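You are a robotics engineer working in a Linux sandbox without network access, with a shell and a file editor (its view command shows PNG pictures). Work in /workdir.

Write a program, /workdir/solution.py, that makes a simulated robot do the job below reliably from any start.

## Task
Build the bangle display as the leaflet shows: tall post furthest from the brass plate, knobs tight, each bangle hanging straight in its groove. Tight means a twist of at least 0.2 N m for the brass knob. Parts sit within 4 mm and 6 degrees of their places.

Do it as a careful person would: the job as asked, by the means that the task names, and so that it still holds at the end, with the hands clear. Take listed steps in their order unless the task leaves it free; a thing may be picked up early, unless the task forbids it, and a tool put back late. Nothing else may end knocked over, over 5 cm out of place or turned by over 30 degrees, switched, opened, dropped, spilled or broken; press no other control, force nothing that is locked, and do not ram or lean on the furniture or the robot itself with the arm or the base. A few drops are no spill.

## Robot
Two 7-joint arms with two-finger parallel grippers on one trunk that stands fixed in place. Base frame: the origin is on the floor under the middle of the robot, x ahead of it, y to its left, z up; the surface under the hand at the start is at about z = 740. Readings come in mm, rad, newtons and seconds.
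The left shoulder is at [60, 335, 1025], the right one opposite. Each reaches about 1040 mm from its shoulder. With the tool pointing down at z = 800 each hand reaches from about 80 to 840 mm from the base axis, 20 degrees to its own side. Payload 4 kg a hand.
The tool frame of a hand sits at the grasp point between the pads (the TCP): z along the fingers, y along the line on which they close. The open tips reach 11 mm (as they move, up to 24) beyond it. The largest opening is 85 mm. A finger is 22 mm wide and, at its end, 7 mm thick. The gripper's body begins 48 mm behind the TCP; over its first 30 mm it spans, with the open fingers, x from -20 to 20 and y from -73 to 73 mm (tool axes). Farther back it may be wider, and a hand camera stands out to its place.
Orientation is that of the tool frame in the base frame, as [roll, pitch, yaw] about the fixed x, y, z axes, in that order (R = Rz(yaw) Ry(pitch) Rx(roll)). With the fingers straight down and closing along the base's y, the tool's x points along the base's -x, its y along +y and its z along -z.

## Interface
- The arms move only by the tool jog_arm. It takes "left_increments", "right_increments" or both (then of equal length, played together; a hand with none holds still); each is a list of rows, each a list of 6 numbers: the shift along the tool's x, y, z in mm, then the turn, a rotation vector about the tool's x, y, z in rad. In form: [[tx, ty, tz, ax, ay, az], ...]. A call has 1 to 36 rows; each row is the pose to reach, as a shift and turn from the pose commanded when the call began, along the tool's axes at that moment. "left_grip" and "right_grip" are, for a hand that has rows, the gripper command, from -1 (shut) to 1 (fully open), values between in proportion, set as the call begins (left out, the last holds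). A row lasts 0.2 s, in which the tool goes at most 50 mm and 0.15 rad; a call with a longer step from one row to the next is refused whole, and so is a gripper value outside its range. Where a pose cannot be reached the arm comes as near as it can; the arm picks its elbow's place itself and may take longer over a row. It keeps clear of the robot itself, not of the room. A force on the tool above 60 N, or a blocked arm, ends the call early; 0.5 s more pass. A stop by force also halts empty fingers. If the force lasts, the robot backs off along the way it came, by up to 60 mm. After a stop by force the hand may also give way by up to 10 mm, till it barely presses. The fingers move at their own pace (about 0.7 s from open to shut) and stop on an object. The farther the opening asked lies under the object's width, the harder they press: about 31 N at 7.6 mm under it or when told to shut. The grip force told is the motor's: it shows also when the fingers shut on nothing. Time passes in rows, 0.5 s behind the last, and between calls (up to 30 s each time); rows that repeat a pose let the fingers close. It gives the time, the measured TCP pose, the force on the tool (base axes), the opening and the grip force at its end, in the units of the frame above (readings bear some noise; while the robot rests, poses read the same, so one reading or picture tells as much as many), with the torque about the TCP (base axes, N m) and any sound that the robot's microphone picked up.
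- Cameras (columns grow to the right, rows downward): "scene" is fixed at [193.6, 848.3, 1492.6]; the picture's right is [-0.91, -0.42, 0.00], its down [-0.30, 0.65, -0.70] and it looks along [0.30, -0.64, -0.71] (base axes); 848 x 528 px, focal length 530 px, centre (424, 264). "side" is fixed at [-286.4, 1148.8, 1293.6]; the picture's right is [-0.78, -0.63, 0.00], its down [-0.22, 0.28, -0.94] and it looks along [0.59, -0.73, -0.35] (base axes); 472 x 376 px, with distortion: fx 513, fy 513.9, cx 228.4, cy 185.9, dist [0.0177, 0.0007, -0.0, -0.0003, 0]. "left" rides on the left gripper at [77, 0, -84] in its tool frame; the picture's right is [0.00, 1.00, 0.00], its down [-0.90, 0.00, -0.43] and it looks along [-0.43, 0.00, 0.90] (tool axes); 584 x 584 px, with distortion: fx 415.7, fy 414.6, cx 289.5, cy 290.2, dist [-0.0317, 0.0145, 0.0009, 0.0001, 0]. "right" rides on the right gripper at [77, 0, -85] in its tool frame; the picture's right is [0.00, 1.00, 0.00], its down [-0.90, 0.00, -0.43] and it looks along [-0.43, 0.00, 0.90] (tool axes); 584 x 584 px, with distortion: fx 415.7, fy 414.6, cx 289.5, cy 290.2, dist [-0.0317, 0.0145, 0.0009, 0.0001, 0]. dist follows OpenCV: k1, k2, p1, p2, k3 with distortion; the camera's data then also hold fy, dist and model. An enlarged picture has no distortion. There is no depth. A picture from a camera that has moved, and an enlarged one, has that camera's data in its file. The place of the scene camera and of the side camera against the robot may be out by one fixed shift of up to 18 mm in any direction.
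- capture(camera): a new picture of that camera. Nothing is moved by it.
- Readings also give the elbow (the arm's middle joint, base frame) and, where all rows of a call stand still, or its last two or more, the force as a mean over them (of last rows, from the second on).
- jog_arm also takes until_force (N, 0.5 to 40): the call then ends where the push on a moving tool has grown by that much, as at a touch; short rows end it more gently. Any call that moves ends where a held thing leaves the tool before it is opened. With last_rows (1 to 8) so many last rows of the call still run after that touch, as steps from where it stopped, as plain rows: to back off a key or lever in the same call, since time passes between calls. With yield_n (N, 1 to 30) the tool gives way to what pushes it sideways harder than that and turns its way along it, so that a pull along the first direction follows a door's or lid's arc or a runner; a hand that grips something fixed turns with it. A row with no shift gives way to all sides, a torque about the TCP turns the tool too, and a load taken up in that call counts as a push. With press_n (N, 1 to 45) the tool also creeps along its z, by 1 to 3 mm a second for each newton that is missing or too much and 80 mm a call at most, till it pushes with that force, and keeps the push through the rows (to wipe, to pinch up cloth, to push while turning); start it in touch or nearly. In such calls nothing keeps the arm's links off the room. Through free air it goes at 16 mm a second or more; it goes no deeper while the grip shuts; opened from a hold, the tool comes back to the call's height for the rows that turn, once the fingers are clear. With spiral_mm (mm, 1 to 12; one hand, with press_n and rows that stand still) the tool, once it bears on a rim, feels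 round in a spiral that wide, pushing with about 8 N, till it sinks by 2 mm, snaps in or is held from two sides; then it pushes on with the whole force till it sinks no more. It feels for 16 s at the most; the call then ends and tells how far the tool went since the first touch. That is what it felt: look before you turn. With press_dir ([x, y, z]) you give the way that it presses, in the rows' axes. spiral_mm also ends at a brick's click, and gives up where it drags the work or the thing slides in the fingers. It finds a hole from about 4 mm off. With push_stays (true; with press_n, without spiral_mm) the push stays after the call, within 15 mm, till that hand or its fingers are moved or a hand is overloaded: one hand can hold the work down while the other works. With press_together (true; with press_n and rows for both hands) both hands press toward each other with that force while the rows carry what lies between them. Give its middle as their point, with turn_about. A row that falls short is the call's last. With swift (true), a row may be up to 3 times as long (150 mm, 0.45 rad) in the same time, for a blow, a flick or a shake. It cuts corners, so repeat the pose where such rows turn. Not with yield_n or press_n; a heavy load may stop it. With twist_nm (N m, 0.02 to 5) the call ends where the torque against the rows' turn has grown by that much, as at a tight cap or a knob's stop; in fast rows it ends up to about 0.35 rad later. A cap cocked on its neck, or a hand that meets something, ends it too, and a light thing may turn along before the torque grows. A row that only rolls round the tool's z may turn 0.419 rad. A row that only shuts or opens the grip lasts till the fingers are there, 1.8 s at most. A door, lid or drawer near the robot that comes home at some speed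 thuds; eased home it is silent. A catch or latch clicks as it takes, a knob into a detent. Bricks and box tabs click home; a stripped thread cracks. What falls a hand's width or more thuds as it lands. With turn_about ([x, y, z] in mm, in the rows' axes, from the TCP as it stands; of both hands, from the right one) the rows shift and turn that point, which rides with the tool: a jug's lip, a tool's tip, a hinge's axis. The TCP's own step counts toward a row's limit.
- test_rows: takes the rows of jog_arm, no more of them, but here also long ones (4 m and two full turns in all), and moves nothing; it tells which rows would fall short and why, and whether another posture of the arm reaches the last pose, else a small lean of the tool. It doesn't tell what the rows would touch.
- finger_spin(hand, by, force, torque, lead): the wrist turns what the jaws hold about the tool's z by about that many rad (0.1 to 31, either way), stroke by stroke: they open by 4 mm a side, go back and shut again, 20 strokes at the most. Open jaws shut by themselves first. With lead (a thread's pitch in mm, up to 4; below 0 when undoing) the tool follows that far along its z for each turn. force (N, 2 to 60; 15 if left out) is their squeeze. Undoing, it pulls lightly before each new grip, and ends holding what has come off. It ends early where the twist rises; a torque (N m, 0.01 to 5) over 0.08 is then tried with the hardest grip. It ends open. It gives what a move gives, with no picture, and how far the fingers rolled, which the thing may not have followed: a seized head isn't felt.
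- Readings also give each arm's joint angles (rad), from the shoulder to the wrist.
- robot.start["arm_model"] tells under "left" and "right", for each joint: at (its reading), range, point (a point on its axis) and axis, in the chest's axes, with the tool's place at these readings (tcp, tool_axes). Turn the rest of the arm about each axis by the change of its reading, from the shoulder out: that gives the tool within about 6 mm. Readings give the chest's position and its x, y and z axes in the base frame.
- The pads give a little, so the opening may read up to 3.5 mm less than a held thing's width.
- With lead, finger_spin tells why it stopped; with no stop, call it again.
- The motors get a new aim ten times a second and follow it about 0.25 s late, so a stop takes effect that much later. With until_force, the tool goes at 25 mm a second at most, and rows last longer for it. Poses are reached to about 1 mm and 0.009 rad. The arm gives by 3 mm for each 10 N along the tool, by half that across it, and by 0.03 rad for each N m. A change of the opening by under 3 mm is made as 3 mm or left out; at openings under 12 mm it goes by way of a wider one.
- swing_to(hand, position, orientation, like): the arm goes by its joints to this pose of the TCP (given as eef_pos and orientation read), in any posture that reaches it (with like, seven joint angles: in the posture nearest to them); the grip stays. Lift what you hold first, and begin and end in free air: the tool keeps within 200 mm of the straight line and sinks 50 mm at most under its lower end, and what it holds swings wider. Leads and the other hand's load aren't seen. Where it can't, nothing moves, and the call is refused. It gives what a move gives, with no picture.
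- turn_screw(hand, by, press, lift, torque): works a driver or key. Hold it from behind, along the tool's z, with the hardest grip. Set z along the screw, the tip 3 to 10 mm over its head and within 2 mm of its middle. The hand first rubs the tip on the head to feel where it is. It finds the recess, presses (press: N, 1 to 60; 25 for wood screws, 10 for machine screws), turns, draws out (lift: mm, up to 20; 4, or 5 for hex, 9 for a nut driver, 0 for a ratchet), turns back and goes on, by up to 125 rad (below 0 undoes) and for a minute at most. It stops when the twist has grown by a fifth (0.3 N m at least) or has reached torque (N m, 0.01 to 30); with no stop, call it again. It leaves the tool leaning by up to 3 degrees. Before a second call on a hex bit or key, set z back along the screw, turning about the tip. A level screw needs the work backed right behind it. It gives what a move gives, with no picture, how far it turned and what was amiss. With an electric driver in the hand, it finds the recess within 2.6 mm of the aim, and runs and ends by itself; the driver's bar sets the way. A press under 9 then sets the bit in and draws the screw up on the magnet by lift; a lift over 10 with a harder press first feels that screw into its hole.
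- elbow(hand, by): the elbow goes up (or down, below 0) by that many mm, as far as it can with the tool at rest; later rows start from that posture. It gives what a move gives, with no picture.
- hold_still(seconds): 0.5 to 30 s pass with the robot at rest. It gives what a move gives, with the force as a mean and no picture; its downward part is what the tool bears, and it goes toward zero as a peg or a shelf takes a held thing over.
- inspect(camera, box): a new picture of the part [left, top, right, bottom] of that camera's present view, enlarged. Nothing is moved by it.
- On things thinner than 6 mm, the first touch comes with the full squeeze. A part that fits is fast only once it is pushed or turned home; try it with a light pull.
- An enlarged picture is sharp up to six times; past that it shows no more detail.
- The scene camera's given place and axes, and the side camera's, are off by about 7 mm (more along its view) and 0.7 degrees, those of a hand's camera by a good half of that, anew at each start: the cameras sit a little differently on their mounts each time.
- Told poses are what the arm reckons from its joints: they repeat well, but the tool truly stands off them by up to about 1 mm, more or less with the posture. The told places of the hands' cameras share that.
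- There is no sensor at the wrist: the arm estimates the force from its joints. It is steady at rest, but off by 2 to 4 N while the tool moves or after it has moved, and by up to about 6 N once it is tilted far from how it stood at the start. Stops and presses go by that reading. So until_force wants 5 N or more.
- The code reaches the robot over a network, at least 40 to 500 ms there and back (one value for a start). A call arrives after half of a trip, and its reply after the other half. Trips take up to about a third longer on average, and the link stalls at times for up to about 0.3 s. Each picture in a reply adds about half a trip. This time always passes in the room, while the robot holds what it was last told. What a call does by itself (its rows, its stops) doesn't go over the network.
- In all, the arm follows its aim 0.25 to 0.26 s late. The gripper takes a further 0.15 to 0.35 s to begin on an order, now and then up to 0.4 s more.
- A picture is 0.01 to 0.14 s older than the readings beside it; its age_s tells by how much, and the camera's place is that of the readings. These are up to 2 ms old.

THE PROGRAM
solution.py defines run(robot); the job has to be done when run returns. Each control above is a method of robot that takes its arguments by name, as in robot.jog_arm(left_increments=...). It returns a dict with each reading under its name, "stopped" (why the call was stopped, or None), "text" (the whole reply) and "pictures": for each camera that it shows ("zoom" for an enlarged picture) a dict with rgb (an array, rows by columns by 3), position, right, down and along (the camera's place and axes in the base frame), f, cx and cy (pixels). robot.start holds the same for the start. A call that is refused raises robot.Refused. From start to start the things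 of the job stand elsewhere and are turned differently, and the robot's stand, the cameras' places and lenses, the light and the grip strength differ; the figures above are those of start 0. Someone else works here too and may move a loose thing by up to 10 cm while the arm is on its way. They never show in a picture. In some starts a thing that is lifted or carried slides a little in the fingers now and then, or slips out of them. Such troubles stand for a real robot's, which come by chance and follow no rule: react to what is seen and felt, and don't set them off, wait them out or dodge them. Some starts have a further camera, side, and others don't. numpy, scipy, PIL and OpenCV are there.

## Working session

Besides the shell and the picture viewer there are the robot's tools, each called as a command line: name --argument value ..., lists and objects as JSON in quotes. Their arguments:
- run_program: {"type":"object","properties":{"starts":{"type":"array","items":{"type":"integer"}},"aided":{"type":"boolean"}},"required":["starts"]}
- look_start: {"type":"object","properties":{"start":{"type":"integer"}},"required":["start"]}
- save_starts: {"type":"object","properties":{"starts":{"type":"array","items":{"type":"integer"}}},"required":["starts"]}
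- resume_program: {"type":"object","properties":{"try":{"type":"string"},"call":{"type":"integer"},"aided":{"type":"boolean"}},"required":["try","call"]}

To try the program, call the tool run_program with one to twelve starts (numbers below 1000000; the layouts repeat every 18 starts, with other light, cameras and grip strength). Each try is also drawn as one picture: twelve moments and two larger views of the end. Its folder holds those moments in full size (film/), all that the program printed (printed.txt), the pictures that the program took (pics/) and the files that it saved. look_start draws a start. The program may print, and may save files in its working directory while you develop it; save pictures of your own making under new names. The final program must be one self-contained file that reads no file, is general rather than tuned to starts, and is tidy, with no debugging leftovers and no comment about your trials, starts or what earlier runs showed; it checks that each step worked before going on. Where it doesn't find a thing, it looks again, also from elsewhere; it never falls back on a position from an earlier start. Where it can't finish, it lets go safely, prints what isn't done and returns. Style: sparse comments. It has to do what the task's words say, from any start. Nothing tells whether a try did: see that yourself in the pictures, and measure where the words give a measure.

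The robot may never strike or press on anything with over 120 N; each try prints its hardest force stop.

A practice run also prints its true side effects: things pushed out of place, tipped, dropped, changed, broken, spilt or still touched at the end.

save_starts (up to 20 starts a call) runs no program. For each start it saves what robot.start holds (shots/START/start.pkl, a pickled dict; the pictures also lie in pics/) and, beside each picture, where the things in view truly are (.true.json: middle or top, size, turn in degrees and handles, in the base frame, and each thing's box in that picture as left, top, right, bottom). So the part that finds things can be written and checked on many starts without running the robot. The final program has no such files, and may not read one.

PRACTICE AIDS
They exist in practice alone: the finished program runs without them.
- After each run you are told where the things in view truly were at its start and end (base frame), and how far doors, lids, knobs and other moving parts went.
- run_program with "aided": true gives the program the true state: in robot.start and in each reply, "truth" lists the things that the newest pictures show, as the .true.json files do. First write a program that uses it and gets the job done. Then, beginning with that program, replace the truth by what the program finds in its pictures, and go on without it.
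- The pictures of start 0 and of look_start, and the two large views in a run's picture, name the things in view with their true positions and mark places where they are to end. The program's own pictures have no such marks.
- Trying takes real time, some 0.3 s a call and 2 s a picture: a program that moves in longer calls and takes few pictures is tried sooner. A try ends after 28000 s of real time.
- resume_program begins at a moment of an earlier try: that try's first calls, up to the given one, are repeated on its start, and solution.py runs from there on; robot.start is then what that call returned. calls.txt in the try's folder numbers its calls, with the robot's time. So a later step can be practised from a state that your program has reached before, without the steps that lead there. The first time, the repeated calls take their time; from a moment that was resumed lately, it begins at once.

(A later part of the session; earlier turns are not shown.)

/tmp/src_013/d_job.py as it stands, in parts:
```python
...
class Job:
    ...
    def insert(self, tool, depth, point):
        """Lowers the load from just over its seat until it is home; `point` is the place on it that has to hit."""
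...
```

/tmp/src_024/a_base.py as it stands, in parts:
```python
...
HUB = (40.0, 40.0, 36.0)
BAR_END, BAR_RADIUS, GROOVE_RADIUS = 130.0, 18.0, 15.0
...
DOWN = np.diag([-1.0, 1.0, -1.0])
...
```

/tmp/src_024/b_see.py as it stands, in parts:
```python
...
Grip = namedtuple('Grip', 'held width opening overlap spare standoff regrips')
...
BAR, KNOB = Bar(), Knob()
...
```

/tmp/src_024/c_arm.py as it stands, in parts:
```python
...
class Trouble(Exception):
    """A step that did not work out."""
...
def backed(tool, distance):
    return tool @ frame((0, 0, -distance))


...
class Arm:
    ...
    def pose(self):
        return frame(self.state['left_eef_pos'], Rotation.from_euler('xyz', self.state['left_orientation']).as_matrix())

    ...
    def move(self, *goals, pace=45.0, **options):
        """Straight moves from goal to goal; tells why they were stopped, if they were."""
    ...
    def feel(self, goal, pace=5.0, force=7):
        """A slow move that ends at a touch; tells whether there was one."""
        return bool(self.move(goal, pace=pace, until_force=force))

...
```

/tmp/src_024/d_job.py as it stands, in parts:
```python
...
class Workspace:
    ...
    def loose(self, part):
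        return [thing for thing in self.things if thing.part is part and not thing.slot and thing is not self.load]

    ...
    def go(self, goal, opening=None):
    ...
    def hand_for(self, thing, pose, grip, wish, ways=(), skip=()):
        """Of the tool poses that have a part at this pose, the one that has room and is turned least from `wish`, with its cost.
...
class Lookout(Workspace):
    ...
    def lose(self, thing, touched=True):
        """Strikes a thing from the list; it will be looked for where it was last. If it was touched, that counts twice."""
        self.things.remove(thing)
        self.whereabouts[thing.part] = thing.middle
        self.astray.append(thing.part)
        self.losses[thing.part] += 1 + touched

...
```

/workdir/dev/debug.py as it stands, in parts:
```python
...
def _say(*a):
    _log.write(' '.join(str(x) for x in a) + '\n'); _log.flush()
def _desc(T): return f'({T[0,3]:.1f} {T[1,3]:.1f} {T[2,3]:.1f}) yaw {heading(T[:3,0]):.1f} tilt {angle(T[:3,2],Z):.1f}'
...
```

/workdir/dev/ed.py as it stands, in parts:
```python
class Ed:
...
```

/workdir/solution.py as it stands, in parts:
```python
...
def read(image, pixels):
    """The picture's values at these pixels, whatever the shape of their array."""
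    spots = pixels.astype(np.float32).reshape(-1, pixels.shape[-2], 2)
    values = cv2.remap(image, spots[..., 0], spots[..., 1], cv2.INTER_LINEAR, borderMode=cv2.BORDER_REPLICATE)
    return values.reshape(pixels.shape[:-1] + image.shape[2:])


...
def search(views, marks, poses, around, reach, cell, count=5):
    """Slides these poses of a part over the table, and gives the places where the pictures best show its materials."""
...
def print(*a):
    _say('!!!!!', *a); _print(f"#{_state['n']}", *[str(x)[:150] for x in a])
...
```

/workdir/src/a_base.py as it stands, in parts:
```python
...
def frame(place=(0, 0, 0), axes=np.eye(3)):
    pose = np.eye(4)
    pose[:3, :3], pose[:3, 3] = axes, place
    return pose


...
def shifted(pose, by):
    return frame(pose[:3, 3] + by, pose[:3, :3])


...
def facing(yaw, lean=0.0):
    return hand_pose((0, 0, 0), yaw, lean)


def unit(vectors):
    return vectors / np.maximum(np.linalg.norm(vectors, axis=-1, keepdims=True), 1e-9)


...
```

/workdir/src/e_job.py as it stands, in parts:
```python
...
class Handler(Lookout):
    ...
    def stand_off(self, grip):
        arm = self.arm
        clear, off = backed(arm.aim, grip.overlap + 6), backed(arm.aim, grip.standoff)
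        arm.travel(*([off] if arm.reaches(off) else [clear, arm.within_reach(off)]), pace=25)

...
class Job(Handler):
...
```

```bash
cd /workdir; python3 - <<'E'
import sys; sys.path.insert(0,'dev')
from ed import Ed
d=Ed('src/d_job.py')
d('LEAFLET_X = 580.0\n','LEAFLET_X = 580.0  # the wrist does not lean out past this, toward the leaflet\n')
E
python3 dev/build.py final; rm -rf /tmp/src_025; cp -r src /tmp/src_025; cp solution.py /tmp/final_025.py
python3 - <<'E'
import ast,re,collections
src=open('/workdir/solution.py').read(); t=ast.parse(src)
names=collections.Counter(re.findall(r'[A-Za-z_]\w*',src))
defs=[n.name for n in ast.walk(t) if isinstance(n,(ast.FunctionDef,ast.ClassDef))]
assigned=[n.id for n in ast.walk(t) if isinstance(n,ast.Name) and isinstance(n.ctx,ast.Store)]+[n.attr for n in ast.walk(t) if isinstance(n,ast.Attribute) and isinstance(n.ctx,ast.Store)]
imports=[a.asname or a.name for n in ast.walk(t) if isinstance(n,(ast.Import,ast.ImportFrom)) for a in n.names]
print('unused:',sorted({n for n in defs+assigned+imports if names[n]<2}))
print('max line',max(map(len,src.splitlines())), 'open(' in src, 'truth' in src, [l.strip()[:110] for l in src.splitlines() if re.search(r'(^|\s)# ',l) and '----' not in l])
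E
```

```text
2003 lines
unused: ['run']
max line 138 False False ["# The leaflet: each post's length, its bar's height over the table, its side of the plinth (the brass plate is", '# and its bangles from the hub outward.', '# Hue, its tolerance, and the saturations at which a colour begins and is sure.', "# A way to hold a part: its pose in the tool frame, the jaws' width on it and their opening round it, how far ", '# over it, how much short of that still holds, from how far it is looked at, and how often it has to be put do', '# taken anew before it can be fitted.', '# Rows of level, width, and what it counts to find two edges that far apart there, and to find wood there.', 'LEAFLET_X = 580.0  # the wrist does not lean out past this, toward the leaflet', '# A touch beside the hole tells how deep the knob sits in the fingers, which the picture leaves in doubt.', "# A fallen post may be out of the hand's reach until the other one has left the rack."]
```

run_program --starts '[139,140,141,142,143,144,145,146,147,148,149,150]'

```text
start 139: the program ran to its end; ended at 805 s after 393 calls; force stops 0; side effects: none; picture: runs/025_start139/film.png
truly, at the start (base frame, mm): display plinth middle [469.0, 145.0, 755.0], turned -60.0 degrees; short post middle [379.0, 400.0, 828.0], turned -95.0 degrees; velvet bar middle [405.0, 566.0, 764.0], turned -178.0 degrees; green chunky bangle middle [402.0, -153.0, 786.0], turned -86.0 degrees; green chunky bangle middle [508.0, -177.0, 786.0], turned -86.0 degrees; blue chunky bangle middle [501.0, -81.0, 786.0], turned -86.0 degrees; blue chunky bangle middle [395.0, -59.0, 786.0], turned -86.0 degrees; purple chunky bangle middle [407.0, -217.0, 786.0], turned -86.0 degrees; purple chunky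 bangle middle [503.0, -114.0, 786.0], turned -86.0 degrees; tall post middle [529.0, 387.0, 873.0], turned -95.0 degrees; velvet bar middle [460.0, 468.0, 764.0], turned -5.0 degrees; red chunky bangle middle [397.0, -90.0, 786.0], turned -86.0 degrees; red chunky bangle middle [511.0, -209.0, 786.0], turned -86.0 degrees; orange chunky bangle middle [506.0, -146.0, 786.0], turned -86.0 degrees; orange chunky bangle middle [404.0, -185.0, 786.0], turned -86.0 degrees; yellow chunky bangle middle [498.0, -49.0, 786.0], turned -86.0 degrees
truly, at the end (base frame, mm): display plinth middle [469.0, 145.0, 755.0], turned -60.0 degrees; short post middle [427.0, 121.0, 827.0], turned -60.0 degrees; velvet bar middle [511.0, 169.0, 967.0], turned 120.0 degrees; green chunky bangle middle [450.0, 82.0, 862.0], turned -61.0 degrees; green chunky bangle middle [405.0, 160.0, 862.0], turned -60.0 degrees; blue chunky bangle middle [389.0, 189.0, 862.0], turned -61.0 degrees; blue chunky bangle middle [466.0, 54.0, 862.0], turned -61.0 degrees; purple chunky bangle middle [372.0, 218.0, 862.0], turned -59.0 degrees; purple chunky bangle middle [483.0, 25.0, 862.0], turned -62.0 degrees; tall post middle [510.0, 169.0, 872.0], turned -60.0 degrees; velvet bar middle [428.0, 121.0, 877.0], turned -60.0 degrees; red chunky bangle middle [488.0, 208.0, 952.0], turned -62.0 degrees; red chunky bangle middle [533.0, 131.0, 952.0], turned -61.0 degrees; orange chunky bangle middle [472.0, 237.0, 952.0], turned -62.0 degrees; orange chunky bangle middle [549.0, 102.0, 952.0], turned -60.0 degrees; yellow chunky bangle middle [566.0, 73.0, 952.0], turned -62.0 degrees
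The display is built.

start 140: the program ran to its end; ended at 837 s after 419 calls; force stops 0; side effects: none; picture: runs/025_start140/film.png
truly, at the start (base frame, mm): display plinth middle [500.0, 175.0, 755.0], turned -66.0 degrees; short post middle [343.0, 405.0, 828.0], turned -89.0 degrees; velvet bar middle [416.0, 555.0, 764.0], turned 1.0 degrees; green chunky bangle middle [427.0, -133.0, 786.0], turned -98.0 degrees; green chunky bangle middle [526.0, -180.0, 786.0], turned -98.0 degrees; blue chunky bangle middle [539.0, -85.0, 786.0], turned -98.0 degrees; blue chunky bangle middle [441.0, -40.0, 786.0], turned -98.0 degrees; purple chunky bangle middle [418.0, -197.0, 786.0], turned -98.0 degrees; purple chunky bangle middle [535.0, -118.0, 786.0], turned -98.0 degrees; tall post middle [493.0, 406.0, 873.0], turned -89.0 degrees; velvet bar middle [417.0, 480.0, 764.0], turned 1.0 degrees; red chunky bangle middle [436.0, -71.0, 786.0], turned -98.0 degrees; red chunky bangle middle [521.0, -211.0, 786.0], turned -98.0 degrees; orange chunky bangle middle [530.0, -150.0, 786.0], turned -98.0 degrees; orange chunky bangle middle [423.0, -165.0, 786.0], turned -98.0 degrees; yellow chunky bangle middle [544.0, -53.0, 786.0], turned -98.0 degrees
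truly, at the end (base frame, mm): display plinth middle [500.0, 175.0, 755.0], turned -66.0 degrees; short post middle [456.0, 155.0, 827.0], turned -66.0 degrees; velvet bar middle [544.0, 194.0, 967.0], turned -65.0 degrees; green chunky bangle middle [473.0, 114.0, 862.0], turned -66.0 degrees; green chunky bangle middle [438.0, 197.0, 862.0], turned -66.0 degrees; blue chunky bangle middle [425.0, 227.0, 862.0], turned -66.0 degrees; blue chunky bangle middle [487.0, 83.0, 862.0], turned -66.0 degrees; purple chunky bangle middle [412.0, 258.0, 862.0], turned -66.0 degrees; purple chunky bangle middle [499.0, 53.0, 862.0], turned -67.0 degrees; tall post middle [544.0, 194.0, 872.0], turned -66.0 degrees; velvet bar middle [456.0, 155.0, 877.0], turned -67.0 degrees; red chunky bangle middle [563.0, 153.0, 952.0], turned -65.0 degrees; red chunky bangle middle [525.0, 235.0, 952.0], turned -65.0 degrees; orange chunky bangle middle [510.0, 264.0, 952.0], turned -66.0 degrees; orange chunky bangle middle [577.0, 123.0, 952.0], turned -65.0 degrees; yellow chunky bangle middle [590.0, 94.0, 952.0], turned -65.0 degrees
The display is built.

start 141: the program ran to its end; ended at 737 s after 400 calls; force stops 0; side effects: none; picture: runs/025_start141/film.png
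truly, at the start (base frame, mm): display plinth middle [516.0, 181.0, 755.0], turned -67.0 degrees; short post middle [367.0, 403.0, 828.0], turned -95.0 degrees; velvet bar middle [430.0, 558.0, 764.0], turned 165.0 degrees; green chunky bangle middle [448.0, -126.0, 786.0], turned -93.0 degrees; green chunky bangle middle [550.0, -164.0, 786.0], turned -93.0 degrees; blue chunky bangle middle [555.0, -68.0, 786.0], turned -93.0 degrees; blue chunky bangle middle [453.0, -32.0, 786.0], turned -93.0 degrees; purple chunky bangle middle [445.0, -190.0, 786.0], turned -93.0 degrees; purple chunky bangle middle [554.0, -101.0, 786.0], turned -93.0 degrees; tall post middle [516.0, 391.0, 873.0], turned -95.0 degrees; velvet bar middle [448.0, 472.0, 764.0], turned -5.0 degrees; red chunky bangle middle [452.0, -64.0, 786.0], turned -93.0 degrees; red chunky bangle middle [549.0, -196.0, 786.0], turned -93.0 degrees; orange chunky bangle middle [552.0, -133.0, 786.0], turned -93.0 degrees; orange chunky bangle middle [447.0, -158.0, 786.0], turned -93.0 degrees; yellow chunky bangle middle [557.0, -36.0, 786.0], turned -93.0 degrees
truly, at the end (base frame, mm): display plinth middle [516.0, 181.0, 755.0], turned -67.0 degrees; short post middle [472.0, 162.0, 827.0], turned -66.0 degrees; velvet bar middle [560.0, 200.0, 967.0], turned 114.0 degrees; green chunky bangle middle [490.0, 121.0, 862.0], turned -66.0 degrees; green chunky bangle middle [453.0, 203.0, 862.0], turned -65.0 degrees; blue chunky bangle middle [440.0, 233.0, 862.0], turned -65.0 degrees; blue chunky bangle middle [504.0, 90.0, 862.0], turned -66.0 degrees; purple chunky bangle middle [426.0, 263.0, 862.0], turned -67.0 degrees; purple chunky bangle middle [517.0, 60.0, 862.0], turned -66.0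 degrees; tall post middle [560.0, 200.0, 872.0], turned -65.0 degrees; velvet bar middle [472.0, 162.0, 877.0], turned -66.0 degrees; red chunky bangle middle [541.0, 241.0, 952.0], turned -66.0 degrees; red chunky bangle middle [579.0, 159.0, 952.0], turned -66.0 degrees; orange chunky bangle middle [528.0, 271.0, 952.0], turned -67.0 degrees; orange chunky bangle middle [592.0, 129.0, 952.0], turned -66.0 degrees; yellow chunky bangle middle [605.0, 99.0, 952.0], turned -66.0 degrees
The display is built.

start 142: the program ran to its end; ended at 901 s after 402 calls; force stops 0; side effects: none; picture: runs/025_start142/film.png
truly, at the start (base frame, mm): display plinth middle [503.0, 154.0, 755.0], turned -73.0 degrees; short post middle [353.0, 409.0, 828.0], turned -97.0 degrees; velvet bar middle [433.0, 574.0, 764.0], turned 12.0 degrees; green chunky bangle middle [412.0, -134.0, 786.0], turned -93.0 degrees; green chunky bangle middle [514.0, -171.0, 786.0], turned -93.0 degrees; blue chunky bangle middle [519.0, -75.0, 786.0], turned -93.0 degrees; blue chunky bangle middle [417.0, -40.0, 786.0], turned -93.0 degrees; purple chunky bangle middle [409.0, -198.0, 786.0], turned -93.0 degrees; purple chunky bangle middle [517.0, -108.0, 786.0], turned -93.0 degrees; tall post middle [501.0, 390.0, 873.0], turned -97.0 degrees; velvet bar middle [437.0, 474.0, 764.0], turned -7.0 degrees; red chunky bangle middle [415.0, -72.0, 786.0], turned -93.0 degrees; red chunky bangle middle [513.0, -203.0, 786.0], turned -93.0 degrees; orange chunky bangle middle [516.0, -140.0, 786.0], turned -93.0 degrees; orange chunky bangle middle [411.0, -166.0, 786.0], turned -93.0 degrees; yellow chunky bangle middle [520.0, -43.0, 786.0], turned -93.0 degrees
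truly, at the end (base frame, mm): display plinth middle [504.0, 154.0, 755.0], turned -73.0 degrees; short post middle [458.0, 139.0, 827.0], turned -74.0 degrees; velvet bar middle [549.0, 168.0, 967.0], turned -74.0 degrees; green chunky bangle middle [470.0, 96.0, 862.0], turned -74.0 degrees; green chunky bangle middle [445.0, 183.0, 862.0], turned -74.0 degrees; blue chunky bangle middle [436.0, 214.0, 862.0], turned -74.0 degrees; blue chunky bangle middle [479.0, 64.0, 862.0], turned -75.0 degrees; purple chunky bangle middle [427.0, 246.0, 862.0], turned -73.0 degrees; purple chunky bangle middle [488.0, 32.0, 862.0], turned -75.0 degrees; tall post middle [549.0, 168.0, 872.0], turned -74.0 degrees; velvet bar middle [458.0, 139.0, 877.0], turned -74.0 degrees; red chunky bangle middle [537.0, 212.0, 952.0], turned -74.0 degrees; red chunky bangle middle [562.0, 125.0, 952.0], turned -74.0 degrees; orange chunky bangle middle [571.0, 93.0, 952.0], turned -74.0 degrees; orange chunky bangle middle [528.0, 244.0, 952.0], turned -74.0 degrees; yellow chunky bangle middle [579.0, 61.0, 952.0], turned -75.0 degrees
The display is built.

start 143: the program ran to its end; ended at 1002 s after 414 calls; force stops 0; side effects: none; picture: runs/025_start143/film.png
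truly, at the start (base frame, mm): display plinth middle [529.0, 98.0, 755.0], turned -72.0 degrees; short post middle [431.0, 335.0, 828.0], turned -75.0 degrees; velvet bar middle [410.0, 508.0, 764.0], turned -172.0 degrees; green chunky bangle middle [393.0, -184.0, 786.0], turned -92.0 degrees; green chunky bangle middle [495.0, -221.0, 786.0], turned -92.0 degrees; blue chunky bangle middle [499.0, -125.0, 786.0], turned -92.0 degrees; blue chunky bangle middle [397.0, -90.0, 786.0], turned -92.0 degrees; purple chunky bangle middle [390.0, -248.0, 786.0], turned -92.0 degrees; purple chunky bangle middle [498.0, -158.0, 786.0], turned -92.0 degrees; tall post middle [576.0, 374.0, 873.0], turned -75.0 degrees; velvet bar middle [484.0, 427.0, 764.0], turned 15.0 degrees; red chunky bangle middle [395.0, -122.0, 786.0], turned -92.0 degrees; red chunky bangle middle [494.0, -253.0, 786.0], turned -92.0 degrees; orange chunky bangle middle [497.0, -190.0, 786.0], turned -92.0 degrees; orange chunky bangle middle [391.0, -216.0, 786.0], turned -92.0 degrees; yellow chunky bangle middle [501.0, -93.0, 786.0], turned -92.0 degrees
truly, at the end (base frame, mm): display plinth middle [529.0, 98.0, 755.0], turned -72.0 degrees; short post middle [483.0, 83.0, 827.0], turned -72.0 degrees; velvet bar middle [575.0, 113.0, 967.0], turned 108.0 degrees; green chunky bangle middle [498.0, 41.0, 862.0], turned -72.0 degrees; green chunky bangle middle [469.0, 126.0, 862.0], turned -72.0 degrees; blue chunky bangle middle [508.0, 9.0, 862.0], turned -72.0 degrees; blue chunky bangle middle [459.0, 158.0, 862.0], turned -72.0 degrees; purple chunky bangle middle [449.0, 189.0, 862.0], turned -71.0 degrees; purple chunky bangle middle [518.0, -22.0, 862.0], turned -72.0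 degrees; tall post middle [575.0, 113.0, 872.0], turned -72.0 degrees; velvet bar middle [484.0, 83.0, 877.0], turned -72.0 degrees; red chunky bangle middle [561.0, 156.0, 952.0], turned -71.0 degrees; red chunky bangle middle [589.0, 70.0, 952.0], turned -71.0 degrees; orange chunky bangle middle [600.0, 39.0, 952.0], turned -71.0 degrees; orange chunky bangle middle [551.0, 188.0, 952.0], turned -72.0 degrees; yellow chunky bangle middle [610.0, 9.0, 952.0], turned -71.0 degrees
The display is built.

start 144: the program ran to its end; ended at 837 s after 407 calls; force stops 0; side effects: none; picture: runs/025_start144/film.png
truly, at the start (base frame, mm): display plinth middle [450.0, 183.0, 755.0], turned -68.0 degrees; short post middle [351.0, 404.0, 828.0], turned -89.0 degrees; velvet bar middle [425.0, 554.0, 764.0], turned 1.0 degrees; green chunky bangle middle [368.0, -141.0, 786.0], turned -92.0 degrees; green chunky bangle middle [471.0, -177.0, 786.0], turned -92.0 degrees; blue chunky bangle middle [475.0, -81.0, 786.0], turned -92.0 degrees; blue chunky bangle middle [372.0, -47.0, 786.0], turned -92.0 degrees; purple chunky bangle middle [366.0, -205.0, 786.0], turned -92.0 degrees; purple chunky bangle middle [473.0, -114.0, 786.0], turned -92.0 degrees; tall post middle [501.0, 405.0, 873.0], turned -89.0 degrees; velvet bar middle [426.0, 479.0, 764.0], turned 1.0 degrees; red chunky bangle middle [371.0, -79.0, 786.0], turned -92.0 degrees; red chunky bangle middle [470.0, -209.0, 786.0], turned -92.0 degrees; orange chunky bangle middle [472.0, -146.0, 786.0], turned -92.0 degrees; orange chunky bangle middle [367.0, -173.0, 786.0], turned -92.0 degrees; yellow chunky bangle middle [476.0, -49.0, 786.0], turned -92.0 degrees
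truly, at the end (base frame, mm): display plinth middle [450.0, 183.0, 755.0], turned -68.0 degrees; short post middle [406.0, 165.0, 827.0], turned -67.0 degrees; velvet bar middle [495.0, 201.0, 967.0], turned -67.0 degrees; green chunky bangle middle [388.0, 206.0, 862.0], turned -67.0 degrees; green chunky bangle middle [424.0, 124.0, 862.0], turned -66.0 degrees; blue chunky bangle middle [376.0, 237.0, 862.0], turned -67.0 degrees; blue chunky bangle middle [437.0, 93.0, 862.0], turned -67.0 degrees; purple chunky bangle middle [363.0, 267.0, 862.0], turned -66.0 degrees; purple chunky bangle middle [449.0, 63.0, 862.0], turned -67.0 degrees; tall post middle [494.0, 201.0, 872.0], turned -67.0 degrees; velvet bar middle [406.0, 165.0, 877.0], turned -67.0 degrees; red chunky bangle middle [477.0, 243.0, 952.0], turned -68.0 degrees; red chunky bangle middle [513.0, 159.0, 952.0], turned -66.0 degrees; orange chunky bangle middle [464.0, 273.0, 952.0], turned -67.0 degrees; orange chunky bangle middle [525.0, 130.0, 952.0], turned -66.0 degrees; yellow chunky bangle middle [451.0, 304.0, 952.0], turned -66.0 degrees
The display is built.

start 145: the program ran to its end; ended at 898 s after 413 calls; force stops 0; side effects: none; picture: runs/025_start145/film.png
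truly, at the start (base frame, mm): display plinth middle [579.0, 142.0, 755.0], turned -82.0 degrees; short post middle [415.0, 367.0, 828.0], turned -95.0 degrees; velvet bar middle [554.0, 494.0, 764.0], turned 174.0 degrees; green chunky bangle middle [456.0, -185.0, 786.0], turned -85.0 degrees; green chunky bangle middle [563.0, -208.0, 786.0], turned -85.0 degrees; blue chunky bangle middle [555.0, -113.0, 786.0], turned -85.0 degrees; blue chunky bangle middle [449.0, -90.0, 786.0], turned -85.0 degrees; purple chunky bangle middle [462.0, -248.0, 786.0], turned -85.0 degrees; purple chunky bangle middle [558.0, -146.0, 786.0], turned -85.0 degrees; tall post middle [564.0, 353.0, 873.0], turned -95.0 degrees; velvet bar middle [497.0, 435.0, 764.0], turned -5.0 degrees; red chunky bangle middle [452.0, -122.0, 786.0], turned -85.0 degrees; red chunky bangle middle [565.0, -240.0, 786.0], turned -85.0 degrees; orange chunky bangle middle [560.0, -178.0, 786.0], turned -85.0 degrees; orange chunky bangle middle [459.0, -217.0, 786.0], turned -85.0 degrees; yellow chunky bangle middle [553.0, -81.0, 786.0], turned -85.0 degrees
truly, at the end (base frame, mm): display plinth middle [579.0, 142.0, 755.0], turned -82.0 degrees; short post middle [532.0, 135.0, 827.0], turned -82.0 degrees; velvet bar middle [627.0, 148.0, 967.0], turned 98.0 degrees; green chunky bangle middle [525.0, 179.0, 862.0], turned -81.0 degrees; green chunky bangle middle [538.0, 91.0, 862.0], turned -81.0 degrees; blue chunky bangle middle [520.0, 212.0, 862.0], turned -81.0 degrees; blue chunky bangle middle [543.0, 58.0, 862.0], turned -81.0 degrees; purple chunky bangle middle [515.0, 245.0, 862.0], turned -81.0 degrees; purple chunky bangle middle [548.0, 25.0, 862.0], turned -82.0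 degrees; tall post middle [627.0, 148.0, 872.0], turned -81.0 degrees; velvet bar middle [532.0, 135.0, 877.0], turned -82.0 degrees; red chunky bangle middle [620.0, 193.0, 952.0], turned -82.0 degrees; red chunky bangle middle [633.0, 104.0, 952.0], turned -82.0 degrees; orange chunky bangle middle [639.0, 72.0, 952.0], turned -82.0 degrees; orange chunky bangle middle [615.0, 226.0, 952.0], turned -81.0 degrees; yellow chunky bangle middle [643.0, 39.0, 952.0], turned -82.0 degrees
The display is built.

start 146: the program ran to its end; ended at 974 s after 439 calls; force stops 0; side effects: none; picture: runs/025_start146/film.png
truly, at the start (base frame, mm): display plinth middle [528.0, 122.0, 755.0], turned -94.0 degrees; short post middle [348.0, 417.0, 828.0], turned -99.0 degrees; velvet bar middle [445.0, 554.0, 764.0], turned -9.0 degrees; green chunky bangle middle [402.0, -152.0, 786.0], turned -91.0 degrees; green chunky bangle middle [506.0, -185.0, 786.0], turned -91.0 degrees; blue chunky bangle middle [507.0, -89.0, 786.0], turned -91.0 degrees; blue chunky bangle middle [403.0, -57.0, 786.0], turned -91.0 degrees; purple chunky bangle middle [402.0, -216.0, 786.0], turned -91.0 degrees; purple chunky bangle middle [507.0, -123.0, 786.0], turned -91.0 degrees; tall post middle [497.0, 395.0, 873.0], turned -99.0 degrees; velvet bar middle [434.0, 480.0, 764.0], turned -9.0 degrees; red chunky bangle middle [403.0, -89.0, 786.0], turned -91.0 degrees; red chunky bangle middle [506.0, -217.0, 786.0], turned -91.0 degrees; orange chunky bangle middle [506.0, -155.0, 786.0], turned -91.0 degrees; orange chunky bangle middle [402.0, -184.0, 786.0], turned -91.0 degrees; yellow chunky bangle middle [507.0, -57.0, 786.0], turned -91.0 degrees
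truly, at the end (base frame, mm): display plinth middle [528.0, 122.0, 755.0], turned -94.0 degrees; short post middle [480.0, 125.0, 827.0], turned -94.0 degrees; velvet bar middle [576.0, 118.0, 967.0], turned -95.0 degrees; green chunky bangle middle [475.0, 80.0, 862.0], turned -96.0 degrees; green chunky bangle middle [485.0, 170.0, 862.0], turned -96.0 degrees; blue chunky bangle middle [472.0, 48.0, 862.0], turned -96.0 degrees; blue chunky bangle middle [489.0, 203.0, 862.0], turned -96.0 degrees; purple chunky bangle middle [492.0, 236.0, 862.0], turned -96.0 degrees; purple chunky bangle middle [468.0, 14.0, 862.0], turned -96.0 degrees; tall post middle [576.0, 118.0, 872.0], turned -93.0 degrees; velvet bar middle [480.0, 125.0, 877.0], turned -96.0 degrees; red chunky bangle middle [580.0, 163.0, 952.0], turned -94.0 degrees; red chunky bangle middle [573.0, 73.0, 952.0], turned -94.0 degrees; orange chunky bangle middle [570.0, 40.0, 952.0], turned -95.0 degrees; orange chunky bangle middle [582.0, 195.0, 952.0], turned -95.0 degrees; yellow chunky bangle middle [567.0, 8.0, 952.0], turned -94.0 degrees
the tall knob: the knob is not where it was
The display is built.

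start 147: the program ran to its end; ended at 853 s after 417 calls; force stops 0; side effects: none; picture: runs/025_start147/film.png
truly, at the start (base frame, mm): display plinth middle [569.0, 133.0, 755.0], turned -97.0 degrees; short post middle [428.0, 351.0, 828.0], turned -84.0 degrees; velvet bar middle [469.0, 528.0, 764.0], turned 23.0 degrees; green chunky bangle middle [472.0, -202.0, 786.0], turned -90.0 degrees; green chunky bangle middle [576.0, -234.0, 786.0], turned -90.0 degrees; blue chunky bangle middle [576.0, -138.0, 786.0], turned -90.0 degrees; blue chunky bangle middle [473.0, -107.0, 786.0], turned -90.0 degrees; purple chunky bangle middle [472.0, -266.0, 786.0], turned -90.0 degrees; purple chunky bangle middle [576.0, -172.0, 786.0], turned -90.0 degrees; tall post middle [577.0, 366.0, 873.0], turned -84.0 degrees; velvet bar middle [495.0, 433.0, 764.0], turned 6.0 degrees; red chunky bangle middle [472.0, -139.0, 786.0], turned -90.0 degrees; red chunky bangle middle [576.0, -266.0, 786.0], turned -90.0 degrees; orange chunky bangle middle [576.0, -204.0, 786.0], turned -90.0 degrees; orange chunky bangle middle [472.0, -234.0, 786.0], turned -90.0 degrees; yellow chunky bangle middle [577.0, -106.0, 786.0], turned -90.0 degrees
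truly, at the end (base frame, mm): display plinth middle [568.0, 134.0, 755.0], turned -97.0 degrees; short post middle [521.0, 140.0, 827.0], turned -97.0 degrees; velvet bar middle [616.0, 128.0, 967.0], turned -97.0 degrees; green chunky bangle middle [514.0, 96.0, 862.0], turned -97.0 degrees; green chunky bangle middle [527.0, 184.0, 862.0], turned -98.0 degrees; blue chunky bangle middle [532.0, 217.0, 862.0], turned -98.0 degrees; blue chunky bangle middle [510.0, 62.0, 862.0], turned -98.0 degrees; purple chunky bangle middle [536.0, 250.0, 862.0], turned -98.0 degrees; purple chunky bangle middle [505.0, 30.0, 862.0], turned -98.0 degrees; tall post middle [616.0, 128.0, 872.0], turned -96.0 degrees; velvet bar middle [521.0, 140.0, 877.0], turned -98.0 degrees; red chunky bangle middle [622.0, 172.0, 952.0], turned -98.0 degrees; red chunky bangle middle [610.0, 83.0, 952.0], turned -97.0 degrees; orange chunky bangle middle [606.0, 50.0, 952.0], turned -97.0 degrees; orange chunky bangle middle [626.0, 205.0, 952.0], turned -98.0 degrees; yellow chunky bangle middle [602.0, 17.0, 952.0], turned -97.0 degrees
The display is built.

start 148: the program ran to its end; ended at 293 s after 166 calls; force stops 0; side effects: none; picture: runs/025_start148/film.png
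truly, at the start (base frame, mm): display plinth middle [470.0, 173.0, 755.0], turned -83.0 degrees; short post middle [330.0, 357.0, 828.0], turned -89.0 degrees; velvet bar middle [402.0, 509.0, 764.0], turned 1.0 degrees; green chunky bangle middle [389.0, -180.0, 786.0], turned -99.0 degrees; green chunky bangle middle [487.0, -227.0, 786.0], turned -99.0 degrees; blue chunky bangle middle [502.0, -132.0, 786.0], turned -99.0 degrees; blue chunky bangle middle [403.0, -87.0, 786.0], turned -99.0 degrees; purple chunky bangle middle [380.0, -243.0, 786.0], turned -99.0 degrees; purple chunky bangle middle [497.0, -165.0, 786.0], turned -99.0 degrees; tall post middle [480.0, 360.0, 873.0], turned -89.0 degrees; velvet bar middle [381.0, 443.0, 764.0], turned 2.0 degrees; red chunky bangle middle [398.0, -118.0, 786.0], turned -99.0 degrees; red chunky bangle middle [483.0, -259.0, 786.0], turned -99.0 degrees; orange chunky bangle middle [492.0, -197.0, 786.0], turned -99.0 degrees; orange chunky bangle middle [384.0, -212.0, 786.0], turned -99.0 degrees; yellow chunky bangle middle [506.0, -101.0, 786.0], turned -99.0 degrees
truly, at the end (base frame, mm): display plinth middle [470.0, 173.0, 755.0], turned -83.0 degrees; short post middle [422.0, 167.0, 827.0], turned -83.0 degrees; velvet bar middle [402.0, 509.0, 764.0], turned 1.0 degrees; green chunky bangle middle [389.0, -180.0, 786.0], turned -99.0 degrees; green chunky bangle middle [487.0, -227.0, 786.0], turned -99.0 degrees; blue chunky bangle middle [502.0, -132.0, 786.0], turned -99.0 degrees; blue chunky bangle middle [403.0, -87.0, 786.0], turned -99.0 degrees; purple chunky bangle middle [380.0, -243.0, 786.0], turned -99.0 degrees; purple chunky bangle middle [497.0, -165.0, 786.0], turned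 -99.0 degrees; tall post middle [517.0, 179.0, 872.0], turned -82.0 degrees; velvet bar middle [382.0, 457.0, 764.0], turned 2.0 degrees; red chunky bangle middle [398.0, -118.0, 786.0], turned -99.0 degrees; red chunky bangle middle [483.0, -259.0, 786.0], turned -99.0 degrees; orange chunky bangle middle [492.0, -197.0, 786.0], turned -99.0 degrees; orange chunky bangle middle [384.0, -212.0, 786.0], turned -99.0 degrees; yellow chunky bangle middle [506.0, -101.0, 786.0], turned -99.0 degrees
the short bar: it slipped out of the fingers
the short bar: the hand has no room at the bar
the short bar: the hand has no room at the bar
the short bar: the hand has no room at the bar
the short bar: the hand has no room at the bar
the short bar: the hand has no room at the bar
the short bar: the hand has no room at the bar
the short bar: the hand has no room at the bar
Not done: the short bar, the tall bar, the short knob, the tall knob, straightening the short bar, straightening the tall bar, the green bangle at the right, the green bangle at the left, the red bangle at the right, the red bangle at the left, the blue bangle at the right, the blue bangle at the left, the orange bangle at the right, the orange bangle at the left, the purple bangle at the right, the purple bangle at the left, the yellow bangle at the right, the yellow bangle at the left, the last look

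start 149: the program ran to its end; ended at 845 s after 420 calls; force stops 0; side effects: none; picture: runs/025_start149/film.png
truly, at the start (base frame, mm): display plinth middle [477.0, 149.0, 755.0], turned -101.0 degrees; short post middle [314.0, 382.0, 828.0], turned -98.0 degrees; velvet bar middle [379.0, 569.0, 762.0], turned -30.0 degrees; green chunky bangle middle [399.0, -133.0, 786.0], turned -90.0 degrees; green chunky bangle middle [503.0, -165.0, 786.0], turned -90.0 degrees; blue chunky bangle middle [504.0, -69.0, 786.0], turned -90.0 degrees; blue chunky bangle middle [400.0, -38.0, 786.0], turned -90.0 degrees; purple chunky bangle middle [399.0, -197.0, 786.0], turned -90.0 degrees; purple chunky bangle middle [504.0, -102.0, 786.0], turned -90.0 degrees; tall post middle [463.0, 362.0, 873.0], turned -98.0 degrees; velvet bar middle [395.0, 425.0, 764.0], turned 173.0 degrees; red chunky bangle middle [400.0, -70.0, 786.0], turned -90.0 degrees; red chunky bangle middle [503.0, -197.0, 786.0], turned -90.0 degrees; orange chunky bangle middle [503.0, -134.0, 786.0], turned -90.0 degrees; orange chunky bangle middle [399.0, -165.0, 786.0], turned -90.0 degrees; yellow chunky bangle middle [504.0, -37.0, 786.0], turned -90.0 degrees
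truly, at the end (base frame, mm): display plinth middle [477.0, 149.0, 755.0], turned -101.0 degrees; short post middle [429.0, 158.0, 827.0], turned -99.0 degrees; velvet bar middle [524.0, 140.0, 967.0], turned -101.0 degrees; green chunky bangle middle [421.0, 114.0, 862.0], turned -102.0 degrees; green chunky bangle middle [438.0, 202.0, 862.0], turned -101.0 degrees; blue chunky bangle middle [444.0, 234.0, 862.0], turned -101.0 degrees; blue chunky bangle middle [414.0, 81.0, 862.0], turned -101.0 degrees; purple chunky bangle middle [451.0, 267.0, 862.0], turned -102.0 degrees; purple chunky bangle middle [408.0, 49.0, 862.0], turned -102.0 degrees; tall post middle [524.0, 140.0, 872.0], turned -99.0 degrees; velvet bar middle [429.0, 158.0, 877.0], turned 79.0 degrees; red chunky bangle middle [532.0, 185.0, 952.0], turned -101.0 degrees; red chunky bangle middle [515.0, 96.0, 952.0], turned -102.0 degrees; orange chunky bangle middle [509.0, 63.0, 952.0], turned -101.0 degrees; orange chunky bangle middle [539.0, 217.0, 952.0], turned -102.0 degrees; yellow chunky bangle middle [503.0, 32.0, 952.0], turned -101.0 degrees
The display is built.

start 150: the program ran to its end; ended at 833 s after 422 calls; force stops 0; side effects: none; picture: runs/025_start150/film.png
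truly, at the start (base frame, mm): display plinth middle [620.0, 161.0, 755.0], turned -106.0 degrees; short post middle [521.0, 373.0, 828.0], turned -77.0 degrees; velvet bar middle [560.0, 536.0, 764.0], turned 13.0 degrees; green chunky bangle middle [533.0, -134.0, 786.0], turned -92.0 degrees; green chunky bangle middle [636.0, -169.0, 786.0], turned -92.0 degrees; blue chunky bangle middle [639.0, -73.0, 786.0], turned -92.0 degrees; blue chunky bangle middle [536.0, -39.0, 786.0], turned -92.0 degrees; purple chunky bangle middle [531.0, -198.0, 786.0], turned -92.0 degrees; purple chunky bangle middle [638.0, -106.0, 786.0], turned -92.0 degrees; tall post middle [667.0, 407.0, 873.0], turned -77.0 degrees; velvet bar middle [577.0, 463.0, 764.0], turned 13.0 degrees; red chunky bangle middle [535.0, -71.0, 786.0], turned -92.0 degrees; red chunky bangle middle [635.0, -201.0, 786.0], turned -92.0 degrees; orange chunky bangle middle [637.0, -138.0, 786.0], turned -92.0 degrees; orange chunky bangle middle [532.0, -166.0, 786.0], turned -92.0 degrees; yellow chunky bangle middle [640.0, -41.0, 786.0], turned -92.0 degrees
truly, at the end (base frame, mm): display plinth middle [620.0, 161.0, 755.0], turned -106.0 degrees; short post middle [574.0, 174.0, 827.0], turned -105.0 degrees; velvet bar middle [667.0, 148.0, 967.0], turned -105.0 degrees; green chunky bangle middle [562.0, 130.0, 862.0], turned -105.0 degrees; green chunky bangle middle [586.0, 217.0, 862.0], turned -106.0 degrees; blue chunky bangle middle [595.0, 250.0, 862.0], turned -105.0 degrees; blue chunky bangle middle [553.0, 99.0, 862.0], turned -106.0 degrees; purple chunky bangle middle [603.0, 282.0, 862.0], turned -104.0 degrees; purple chunky bangle middle [544.0, 66.0, 862.0], turned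 -106.0 degrees; tall post middle [666.0, 148.0, 872.0], turned -105.0 degrees; velvet bar middle [574.0, 174.0, 877.0], turned -105.0 degrees; red chunky bangle middle [679.0, 191.0, 952.0], turned -105.0 degrees; red chunky bangle middle [655.0, 105.0, 952.0], turned -106.0 degrees; orange chunky bangle middle [646.0, 73.0, 952.0], turned -105.0 degrees; orange chunky bangle middle [687.0, 223.0, 952.0], turned -106.0 degrees; yellow chunky bangle middle [637.0, 41.0, 952.0], turned -105.0 degrees
The display is built.
```

```bash
cd /workdir
python3 - <<'E'
import sys; sys.path.insert(0,'dev')
from ed import Ed
b=Ed('src/b_see.py')
b('''    profile = np.array([(HUB[0] / 2, BAR_RADIUS)]
''','''    touch = Grip(frame((0, 0, 24 + HUB[2] / 2), DOWN), 0.0, 18.0, 0.0, 0.0, 45.0, 0)
    profile = np.array([(HUB[0] / 2, BAR_RADIUS)]
''')
e=Ed('src/e_job.py')
e('''        if tool is None:
            self.lose(thing)
            raise Trouble(f'the hand has no room at the {thing.part.kind}')
        level''','''        if tool is None:
            if thing.part is BAR:
                self.make_room(wish)
            self.lose(thing)
            raise Trouble(f'the hand has no room at the {thing.part.kind}')
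        level''')
e('''    @contextmanager
''','''    def make_room(self, wish):
        """Slides a bar sideways to where it can be taken, with the fingertips pressed on its hub."""
        options = []
        for bar in self.loose(BAR):
            for way in np.outer((-25, 25), unit(np.cross(Z, bar.pose[:3, 0]))):
                cost, tool = self.hand_for(bar, bar.pose, BAR.touch, wish, [way])
                cost += self.hand_for(bar, shifted(bar.pose, way), BAR.grips[0], wish)[0]
                options.append((cost, bar, way, tool))
        cost, bar, way, tool = min(options, key=lambda option: option[0])
        if cost < np.inf:
            self.slide(bar, tool, way)
            raise Trouble('a bar had to be slid aside')

    def slide(self, bar, tool, way):
        arm = self.arm
        self.go(backed(tool, BAR.touch.standoff), BAR.touch.opening)
        self.lose(bar, touched=False)
        if arm.feel(backed(tool, -8)):
            arm.move(shifted(arm.aim, way), pace=3, press_n=10)
            arm.aim = arm.pose
        self.stand_off(BAR.touch)

    @contextmanager
''')
E
cat > dev/e_crowd.py <<'E'


# bring the two bars close together first
LAST, LIMIT = 5, 600
_set_bar, _plan = Job.set_bar, {}
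def _crowd(self, tier):
    if not _plan:
        rng = _plan.setdefault('rng', np.random.default_rng(int(self.plinth[0, 3] * 1000)))
        a, b = sorted(self.loose(BAR), key=lambda t: rng.uniform())
        across = unit(np.cross(Z, a.pose[:3, 0])); gap = (b.middle - a.middle) @ across
        way = across * np.sign(gap) * (abs(gap) - rng.uniform(36, 50))
        _say('CROWD', gap, way, _desc(a.pose), _desc(b.pose))
        self.slide(a, self.hand_for(a, a.pose, BAR.touch, facing(180), [way])[1], way)
        self.losses[BAR] += int(rng.uniform() < 0.5)
        raise Trouble('crowded')
    return _set_bar(self, tier)
Job.set_bar = _crowd
_steps = Job.steps
Job.steps = lambda self: [] if self.arm.state['clock'] > LIMIT else list(_steps(self))[:LAST]
E
python3 dev/build.py dev/e_crowd.py; cd dev; python3 mock.py 4
```

```text
2154 lines
4 The display is built.
   robot 772s cpu 5s [ 313.9 -255.5  776.5] [ 530.9  509.  1219.2]
```

run_program --starts '[144,146,150,152]' --aided true

```text
start 144: the program ran to its end; ended at 297 s after 167 calls; force stops 0; side effects: none; picture: runs/026_start144/film.png
truly, at the start (base frame, mm): display plinth middle [450.0, 183.0, 755.0], turned -68.0 degrees; short post middle [351.0, 404.0, 828.0], turned -89.0 degrees; velvet bar middle [425.0, 554.0, 764.0], turned 1.0 degrees; green chunky bangle middle [368.0, -141.0, 786.0], turned -92.0 degrees; green chunky bangle middle [471.0, -177.0, 786.0], turned -92.0 degrees; blue chunky bangle middle [475.0, -81.0, 786.0], turned -92.0 degrees; blue chunky bangle middle [372.0, -47.0, 786.0], turned -92.0 degrees; purple chunky bangle middle [366.0, -205.0, 786.0], turned -92.0 degrees; purple chunky bangle middle [473.0, -114.0, 786.0], turned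 -92.0 degrees; tall post middle [501.0, 405.0, 873.0], turned -89.0 degrees; velvet bar middle [426.0, 479.0, 764.0], turned 1.0 degrees; red chunky bangle middle [371.0, -79.0, 786.0], turned -92.0 degrees; red chunky bangle middle [470.0, -209.0, 786.0], turned -92.0 degrees; orange chunky bangle middle [472.0, -146.0, 786.0], turned -92.0 degrees; orange chunky bangle middle [367.0, -173.0, 786.0], turned -92.0 degrees; yellow chunky bangle middle [476.0, -49.0, 786.0], turned -92.0 degrees
truly, at the end (base frame, mm): display plinth middle [450.0, 183.0, 755.0], turned -68.0 degrees; short post middle [405.0, 165.0, 827.0], turned -68.0 degrees; velvet bar middle [405.0, 165.0, 877.0], turned -68.0 degrees; green chunky bangle middle [368.0, -141.0, 786.0], turned -92.0 degrees; green chunky bangle middle [471.0, -177.0, 786.0], turned -92.0 degrees; blue chunky bangle middle [475.0, -81.0, 786.0], turned -92.0 degrees; blue chunky bangle middle [372.0, -47.0, 786.0], turned -92.0 degrees; purple chunky bangle middle [366.0, -205.0, 786.0], turned -92.0 degrees; purple chunky bangle middle [473.0, -114.0, 786.0], turned -92.0 degrees; tall post middle [494.0, 201.0, 872.0], turned -68.0 degrees; velvet bar middle [494.0, 201.0, 967.0], turned -68.0 degrees; red chunky bangle middle [371.0, -79.0, 786.0], turned -92.0 degrees; red chunky bangle middle [470.0, -209.0, 786.0], turned -92.0 degrees; orange chunky bangle middle [472.0, -146.0, 786.0], turned -92.0 degrees; orange chunky bangle middle [367.0, -173.0, 786.0], turned -92.0 degrees; yellow chunky bangle middle [476.0, -49.0, 786.0], turned -92.0 degrees
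#67 the short bar: crowded
#89 the short bar: a bar had to be slid aside
#112 the short bar: it slipped out of the fingers
#167 The display is built.

start 146: the program ran to its end; ended at 256 s after 130 calls; force stops 0; side effects: none; picture: runs/026_start146/film.png
truly, at the start (base frame, mm): display plinth middle [528.0, 122.0, 755.0], turned -94.0 degrees; short post middle [348.0, 417.0, 828.0], turned -99.0 degrees; velvet bar middle [445.0, 554.0, 764.0], turned -9.0 degrees; green chunky bangle middle [402.0, -152.0, 786.0], turned -91.0 degrees; green chunky bangle middle [506.0, -185.0, 786.0], turned -91.0 degrees; blue chunky bangle middle [507.0, -89.0, 786.0], turned -91.0 degrees; blue chunky bangle middle [403.0, -57.0, 786.0], turned -91.0 degrees; purple chunky bangle middle [402.0, -216.0, 786.0], turned -91.0 degrees; purple chunky bangle middle [507.0, -123.0, 786.0], turned -91.0 degrees; tall post middle [497.0, 395.0, 873.0], turned -99.0 degrees; velvet bar middle [434.0, 480.0, 764.0], turned -9.0 degrees; red chunky bangle middle [403.0, -89.0, 786.0], turned -91.0 degrees; red chunky bangle middle [506.0, -217.0, 786.0], turned -91.0 degrees; orange chunky bangle middle [506.0, -155.0, 786.0], turned -91.0 degrees; orange chunky bangle middle [402.0, -184.0, 786.0], turned -91.0 degrees; yellow chunky bangle middle [507.0, -57.0, 786.0], turned -91.0 degrees
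truly, at the end (base frame, mm): display plinth middle [528.0, 122.0, 755.0], turned -94.0 degrees; short post middle [480.0, 125.0, 827.0], turned -94.0 degrees; velvet bar middle [481.0, 125.0, 877.0], turned -94.0 degrees; green chunky bangle middle [402.0, -152.0, 786.0], turned -91.0 degrees; green chunky bangle middle [506.0, -185.0, 786.0], turned -91.0 degrees; blue chunky bangle middle [507.0, -89.0, 786.0], turned -91.0 degrees; blue chunky bangle middle [403.0, -57.0, 786.0], turned -91.0 degrees; purple chunky bangle middle [402.0, -216.0, 786.0], turned -91.0 degrees; purple chunky bangle middle [507.0, -123.0, 786.0], turned -91.0 degrees; tall post middle [576.0, 118.0, 872.0], turned -94.0 degrees; velvet bar middle [576.0, 118.0, 967.0], turned -94.0 degrees; red chunky bangle middle [403.0, -89.0, 786.0], turned -91.0 degrees; red chunky bangle middle [506.0, -217.0, 786.0], turned -91.0 degrees; orange chunky bangle middle [506.0, -155.0, 786.0], turned -91.0 degrees; orange chunky bangle middle [402.0, -184.0, 786.0], turned -91.0 degrees; yellow chunky bangle middle [507.0, -57.0, 786.0], turned -91.0 degrees
#64 the short bar: crowded
#76 the short bar: a bar had to be slid aside
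#130 The display is built.

start 150: the program ran to its end; ended at 230 s after 135 calls; force stops 0; side effects: none; picture: runs/026_start150/film.png
truly, at the start (base frame, mm): display plinth middle [620.0, 161.0, 755.0], turned -106.0 degrees; short post middle [521.0, 373.0, 828.0], turned -77.0 degrees; velvet bar middle [560.0, 536.0, 764.0], turned 13.0 degrees; green chunky bangle middle [533.0, -134.0, 786.0], turned -92.0 degrees; green chunky bangle middle [636.0, -169.0, 786.0], turned -92.0 degrees; blue chunky bangle middle [639.0, -73.0, 786.0], turned -92.0 degrees; blue chunky bangle middle [536.0, -39.0, 786.0], turned -92.0 degrees; purple chunky bangle middle [531.0, -198.0, 786.0], turned -92.0 degrees; purple chunky bangle middle [638.0, -106.0, 786.0], turned -92.0 degrees; tall post middle [667.0, 407.0, 873.0], turned -77.0 degrees; velvet bar middle [577.0, 463.0, 764.0], turned 13.0 degrees; red chunky bangle middle [535.0, -71.0, 786.0], turned -92.0 degrees; red chunky bangle middle [635.0, -201.0, 786.0], turned -92.0 degrees; orange chunky bangle middle [637.0, -138.0, 786.0], turned -92.0 degrees; orange chunky bangle middle [532.0, -166.0, 786.0], turned -92.0 degrees; yellow chunky bangle middle [640.0, -41.0, 786.0], turned -92.0 degrees
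truly, at the end (base frame, mm): display plinth middle [620.0, 161.0, 755.0], turned -106.0 degrees; short post middle [574.0, 174.0, 827.0], turned -106.0 degrees; velvet bar middle [666.0, 147.0, 967.0], turned -105.0 degrees; green chunky bangle middle [533.0, -134.0, 786.0], turned -92.0 degrees; green chunky bangle middle [636.0, -169.0, 786.0], turned -92.0 degrees; blue chunky bangle middle [639.0, -73.0, 786.0], turned -92.0 degrees; blue chunky bangle middle [536.0, -39.0, 786.0], turned -92.0 degrees; purple chunky bangle middle [531.0, -198.0, 786.0], turned -92.0 degrees; purple chunky bangle middle [638.0, -106.0, 786.0], turned -92.0 degrees; tall post middle [666.0, 147.0, 872.0], turned -105.0 degrees; velvet bar middle [574.0, 174.0, 877.0], turned -106.0 degrees; red chunky bangle middle [535.0, -71.0, 786.0], turned -92.0 degrees; red chunky bangle middle [635.0, -201.0, 786.0], turned -92.0 degrees; orange chunky bangle middle [637.0, -138.0, 786.0], turned -92.0 degrees; orange chunky bangle middle [532.0, -166.0, 786.0], turned -92.0 degrees; yellow chunky bangle middle [640.0, -41.0, 786.0], turned -92.0 degrees
#60 the short bar: crowded
#81 the short bar: a bar had to be slid aside
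#135 The display is built.

start 152: the program ran to its end; ended at 214 s after 131 calls; force stops 0; side effects: none; picture: runs/026_start152/film.png
truly, at the start (base frame, mm): display plinth middle [591.0, 103.0, 755.0], turned -95.0 degrees; short post middle [420.0, 308.0, 828.0], turned -95.0 degrees; velvet bar middle [507.0, 452.0, 764.0], turned -5.0 degrees; green chunky bangle middle [423.0, -246.0, 786.0], turned -78.0 degrees; green chunky bangle middle [531.0, -255.0, 786.0], turned -78.0 degrees; blue chunky bangle middle [511.0, -161.0, 786.0], turned -78.0 degrees; blue chunky bangle middle [403.0, -153.0, 786.0], turned -78.0 degrees; purple chunky bangle middle [436.0, -308.0, 786.0], turned -78.0 degrees; purple chunky bangle middle [518.0, -194.0, 786.0], turned -78.0 degrees; tall post middle [570.0, 296.0, 873.0], turned -95.0 degrees; velvet bar middle [501.0, 377.0, 764.0], turned -5.0 degrees; red chunky bangle middle [409.0, -184.0, 786.0], turned -78.0 degrees; red chunky bangle middle [538.0, -286.0, 786.0], turned -78.0 degrees; orange chunky bangle middle [525.0, -225.0, 786.0], turned -78.0 degrees; orange chunky bangle middle [429.0, -277.0, 786.0], turned -78.0 degrees; yellow chunky bangle middle [504.0, -130.0, 786.0], turned -78.0 degrees
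truly, at the end (base frame, mm): display plinth middle [591.0, 103.0, 755.0], turned -95.0 degrees; short post middle [544.0, 108.0, 827.0], turned -95.0 degrees; velvet bar middle [544.0, 108.0, 877.0], turned -95.0 degrees; green chunky bangle middle [423.0, -246.0, 786.0], turned -78.0 degrees; green chunky bangle middle [531.0, -255.0, 786.0], turned -78.0 degrees; blue chunky bangle middle [511.0, -161.0, 786.0], turned -78.0 degrees; blue chunky bangle middle [403.0, -153.0, 786.0], turned -78.0 degrees; purple chunky bangle middle [436.0, -308.0, 786.0], turned -78.0 degrees; purple chunky bangle middle [518.0, -194.0, 786.0], turned -78.0 degrees; tall post middle [639.0, 99.0, 872.0], turned -95.0 degrees; velvet bar middle [640.0, 99.0, 967.0], turned -95.0 degrees; red chunky bangle middle [409.0, -184.0, 786.0], turned -78.0 degrees; red chunky bangle middle [538.0, -286.0, 786.0], turned -78.0 degrees; orange chunky bangle middle [525.0, -225.0, 786.0], turned -78.0 degrees; orange chunky bangle middle [429.0, -277.0, 786.0], turned -78.0 degrees; yellow chunky bangle middle [504.0, -130.0, 786.0], turned -78.0 degrees
#61 the short bar: crowded
#73 the short bar: a bar had to be slid aside
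#131 The display is built.
```

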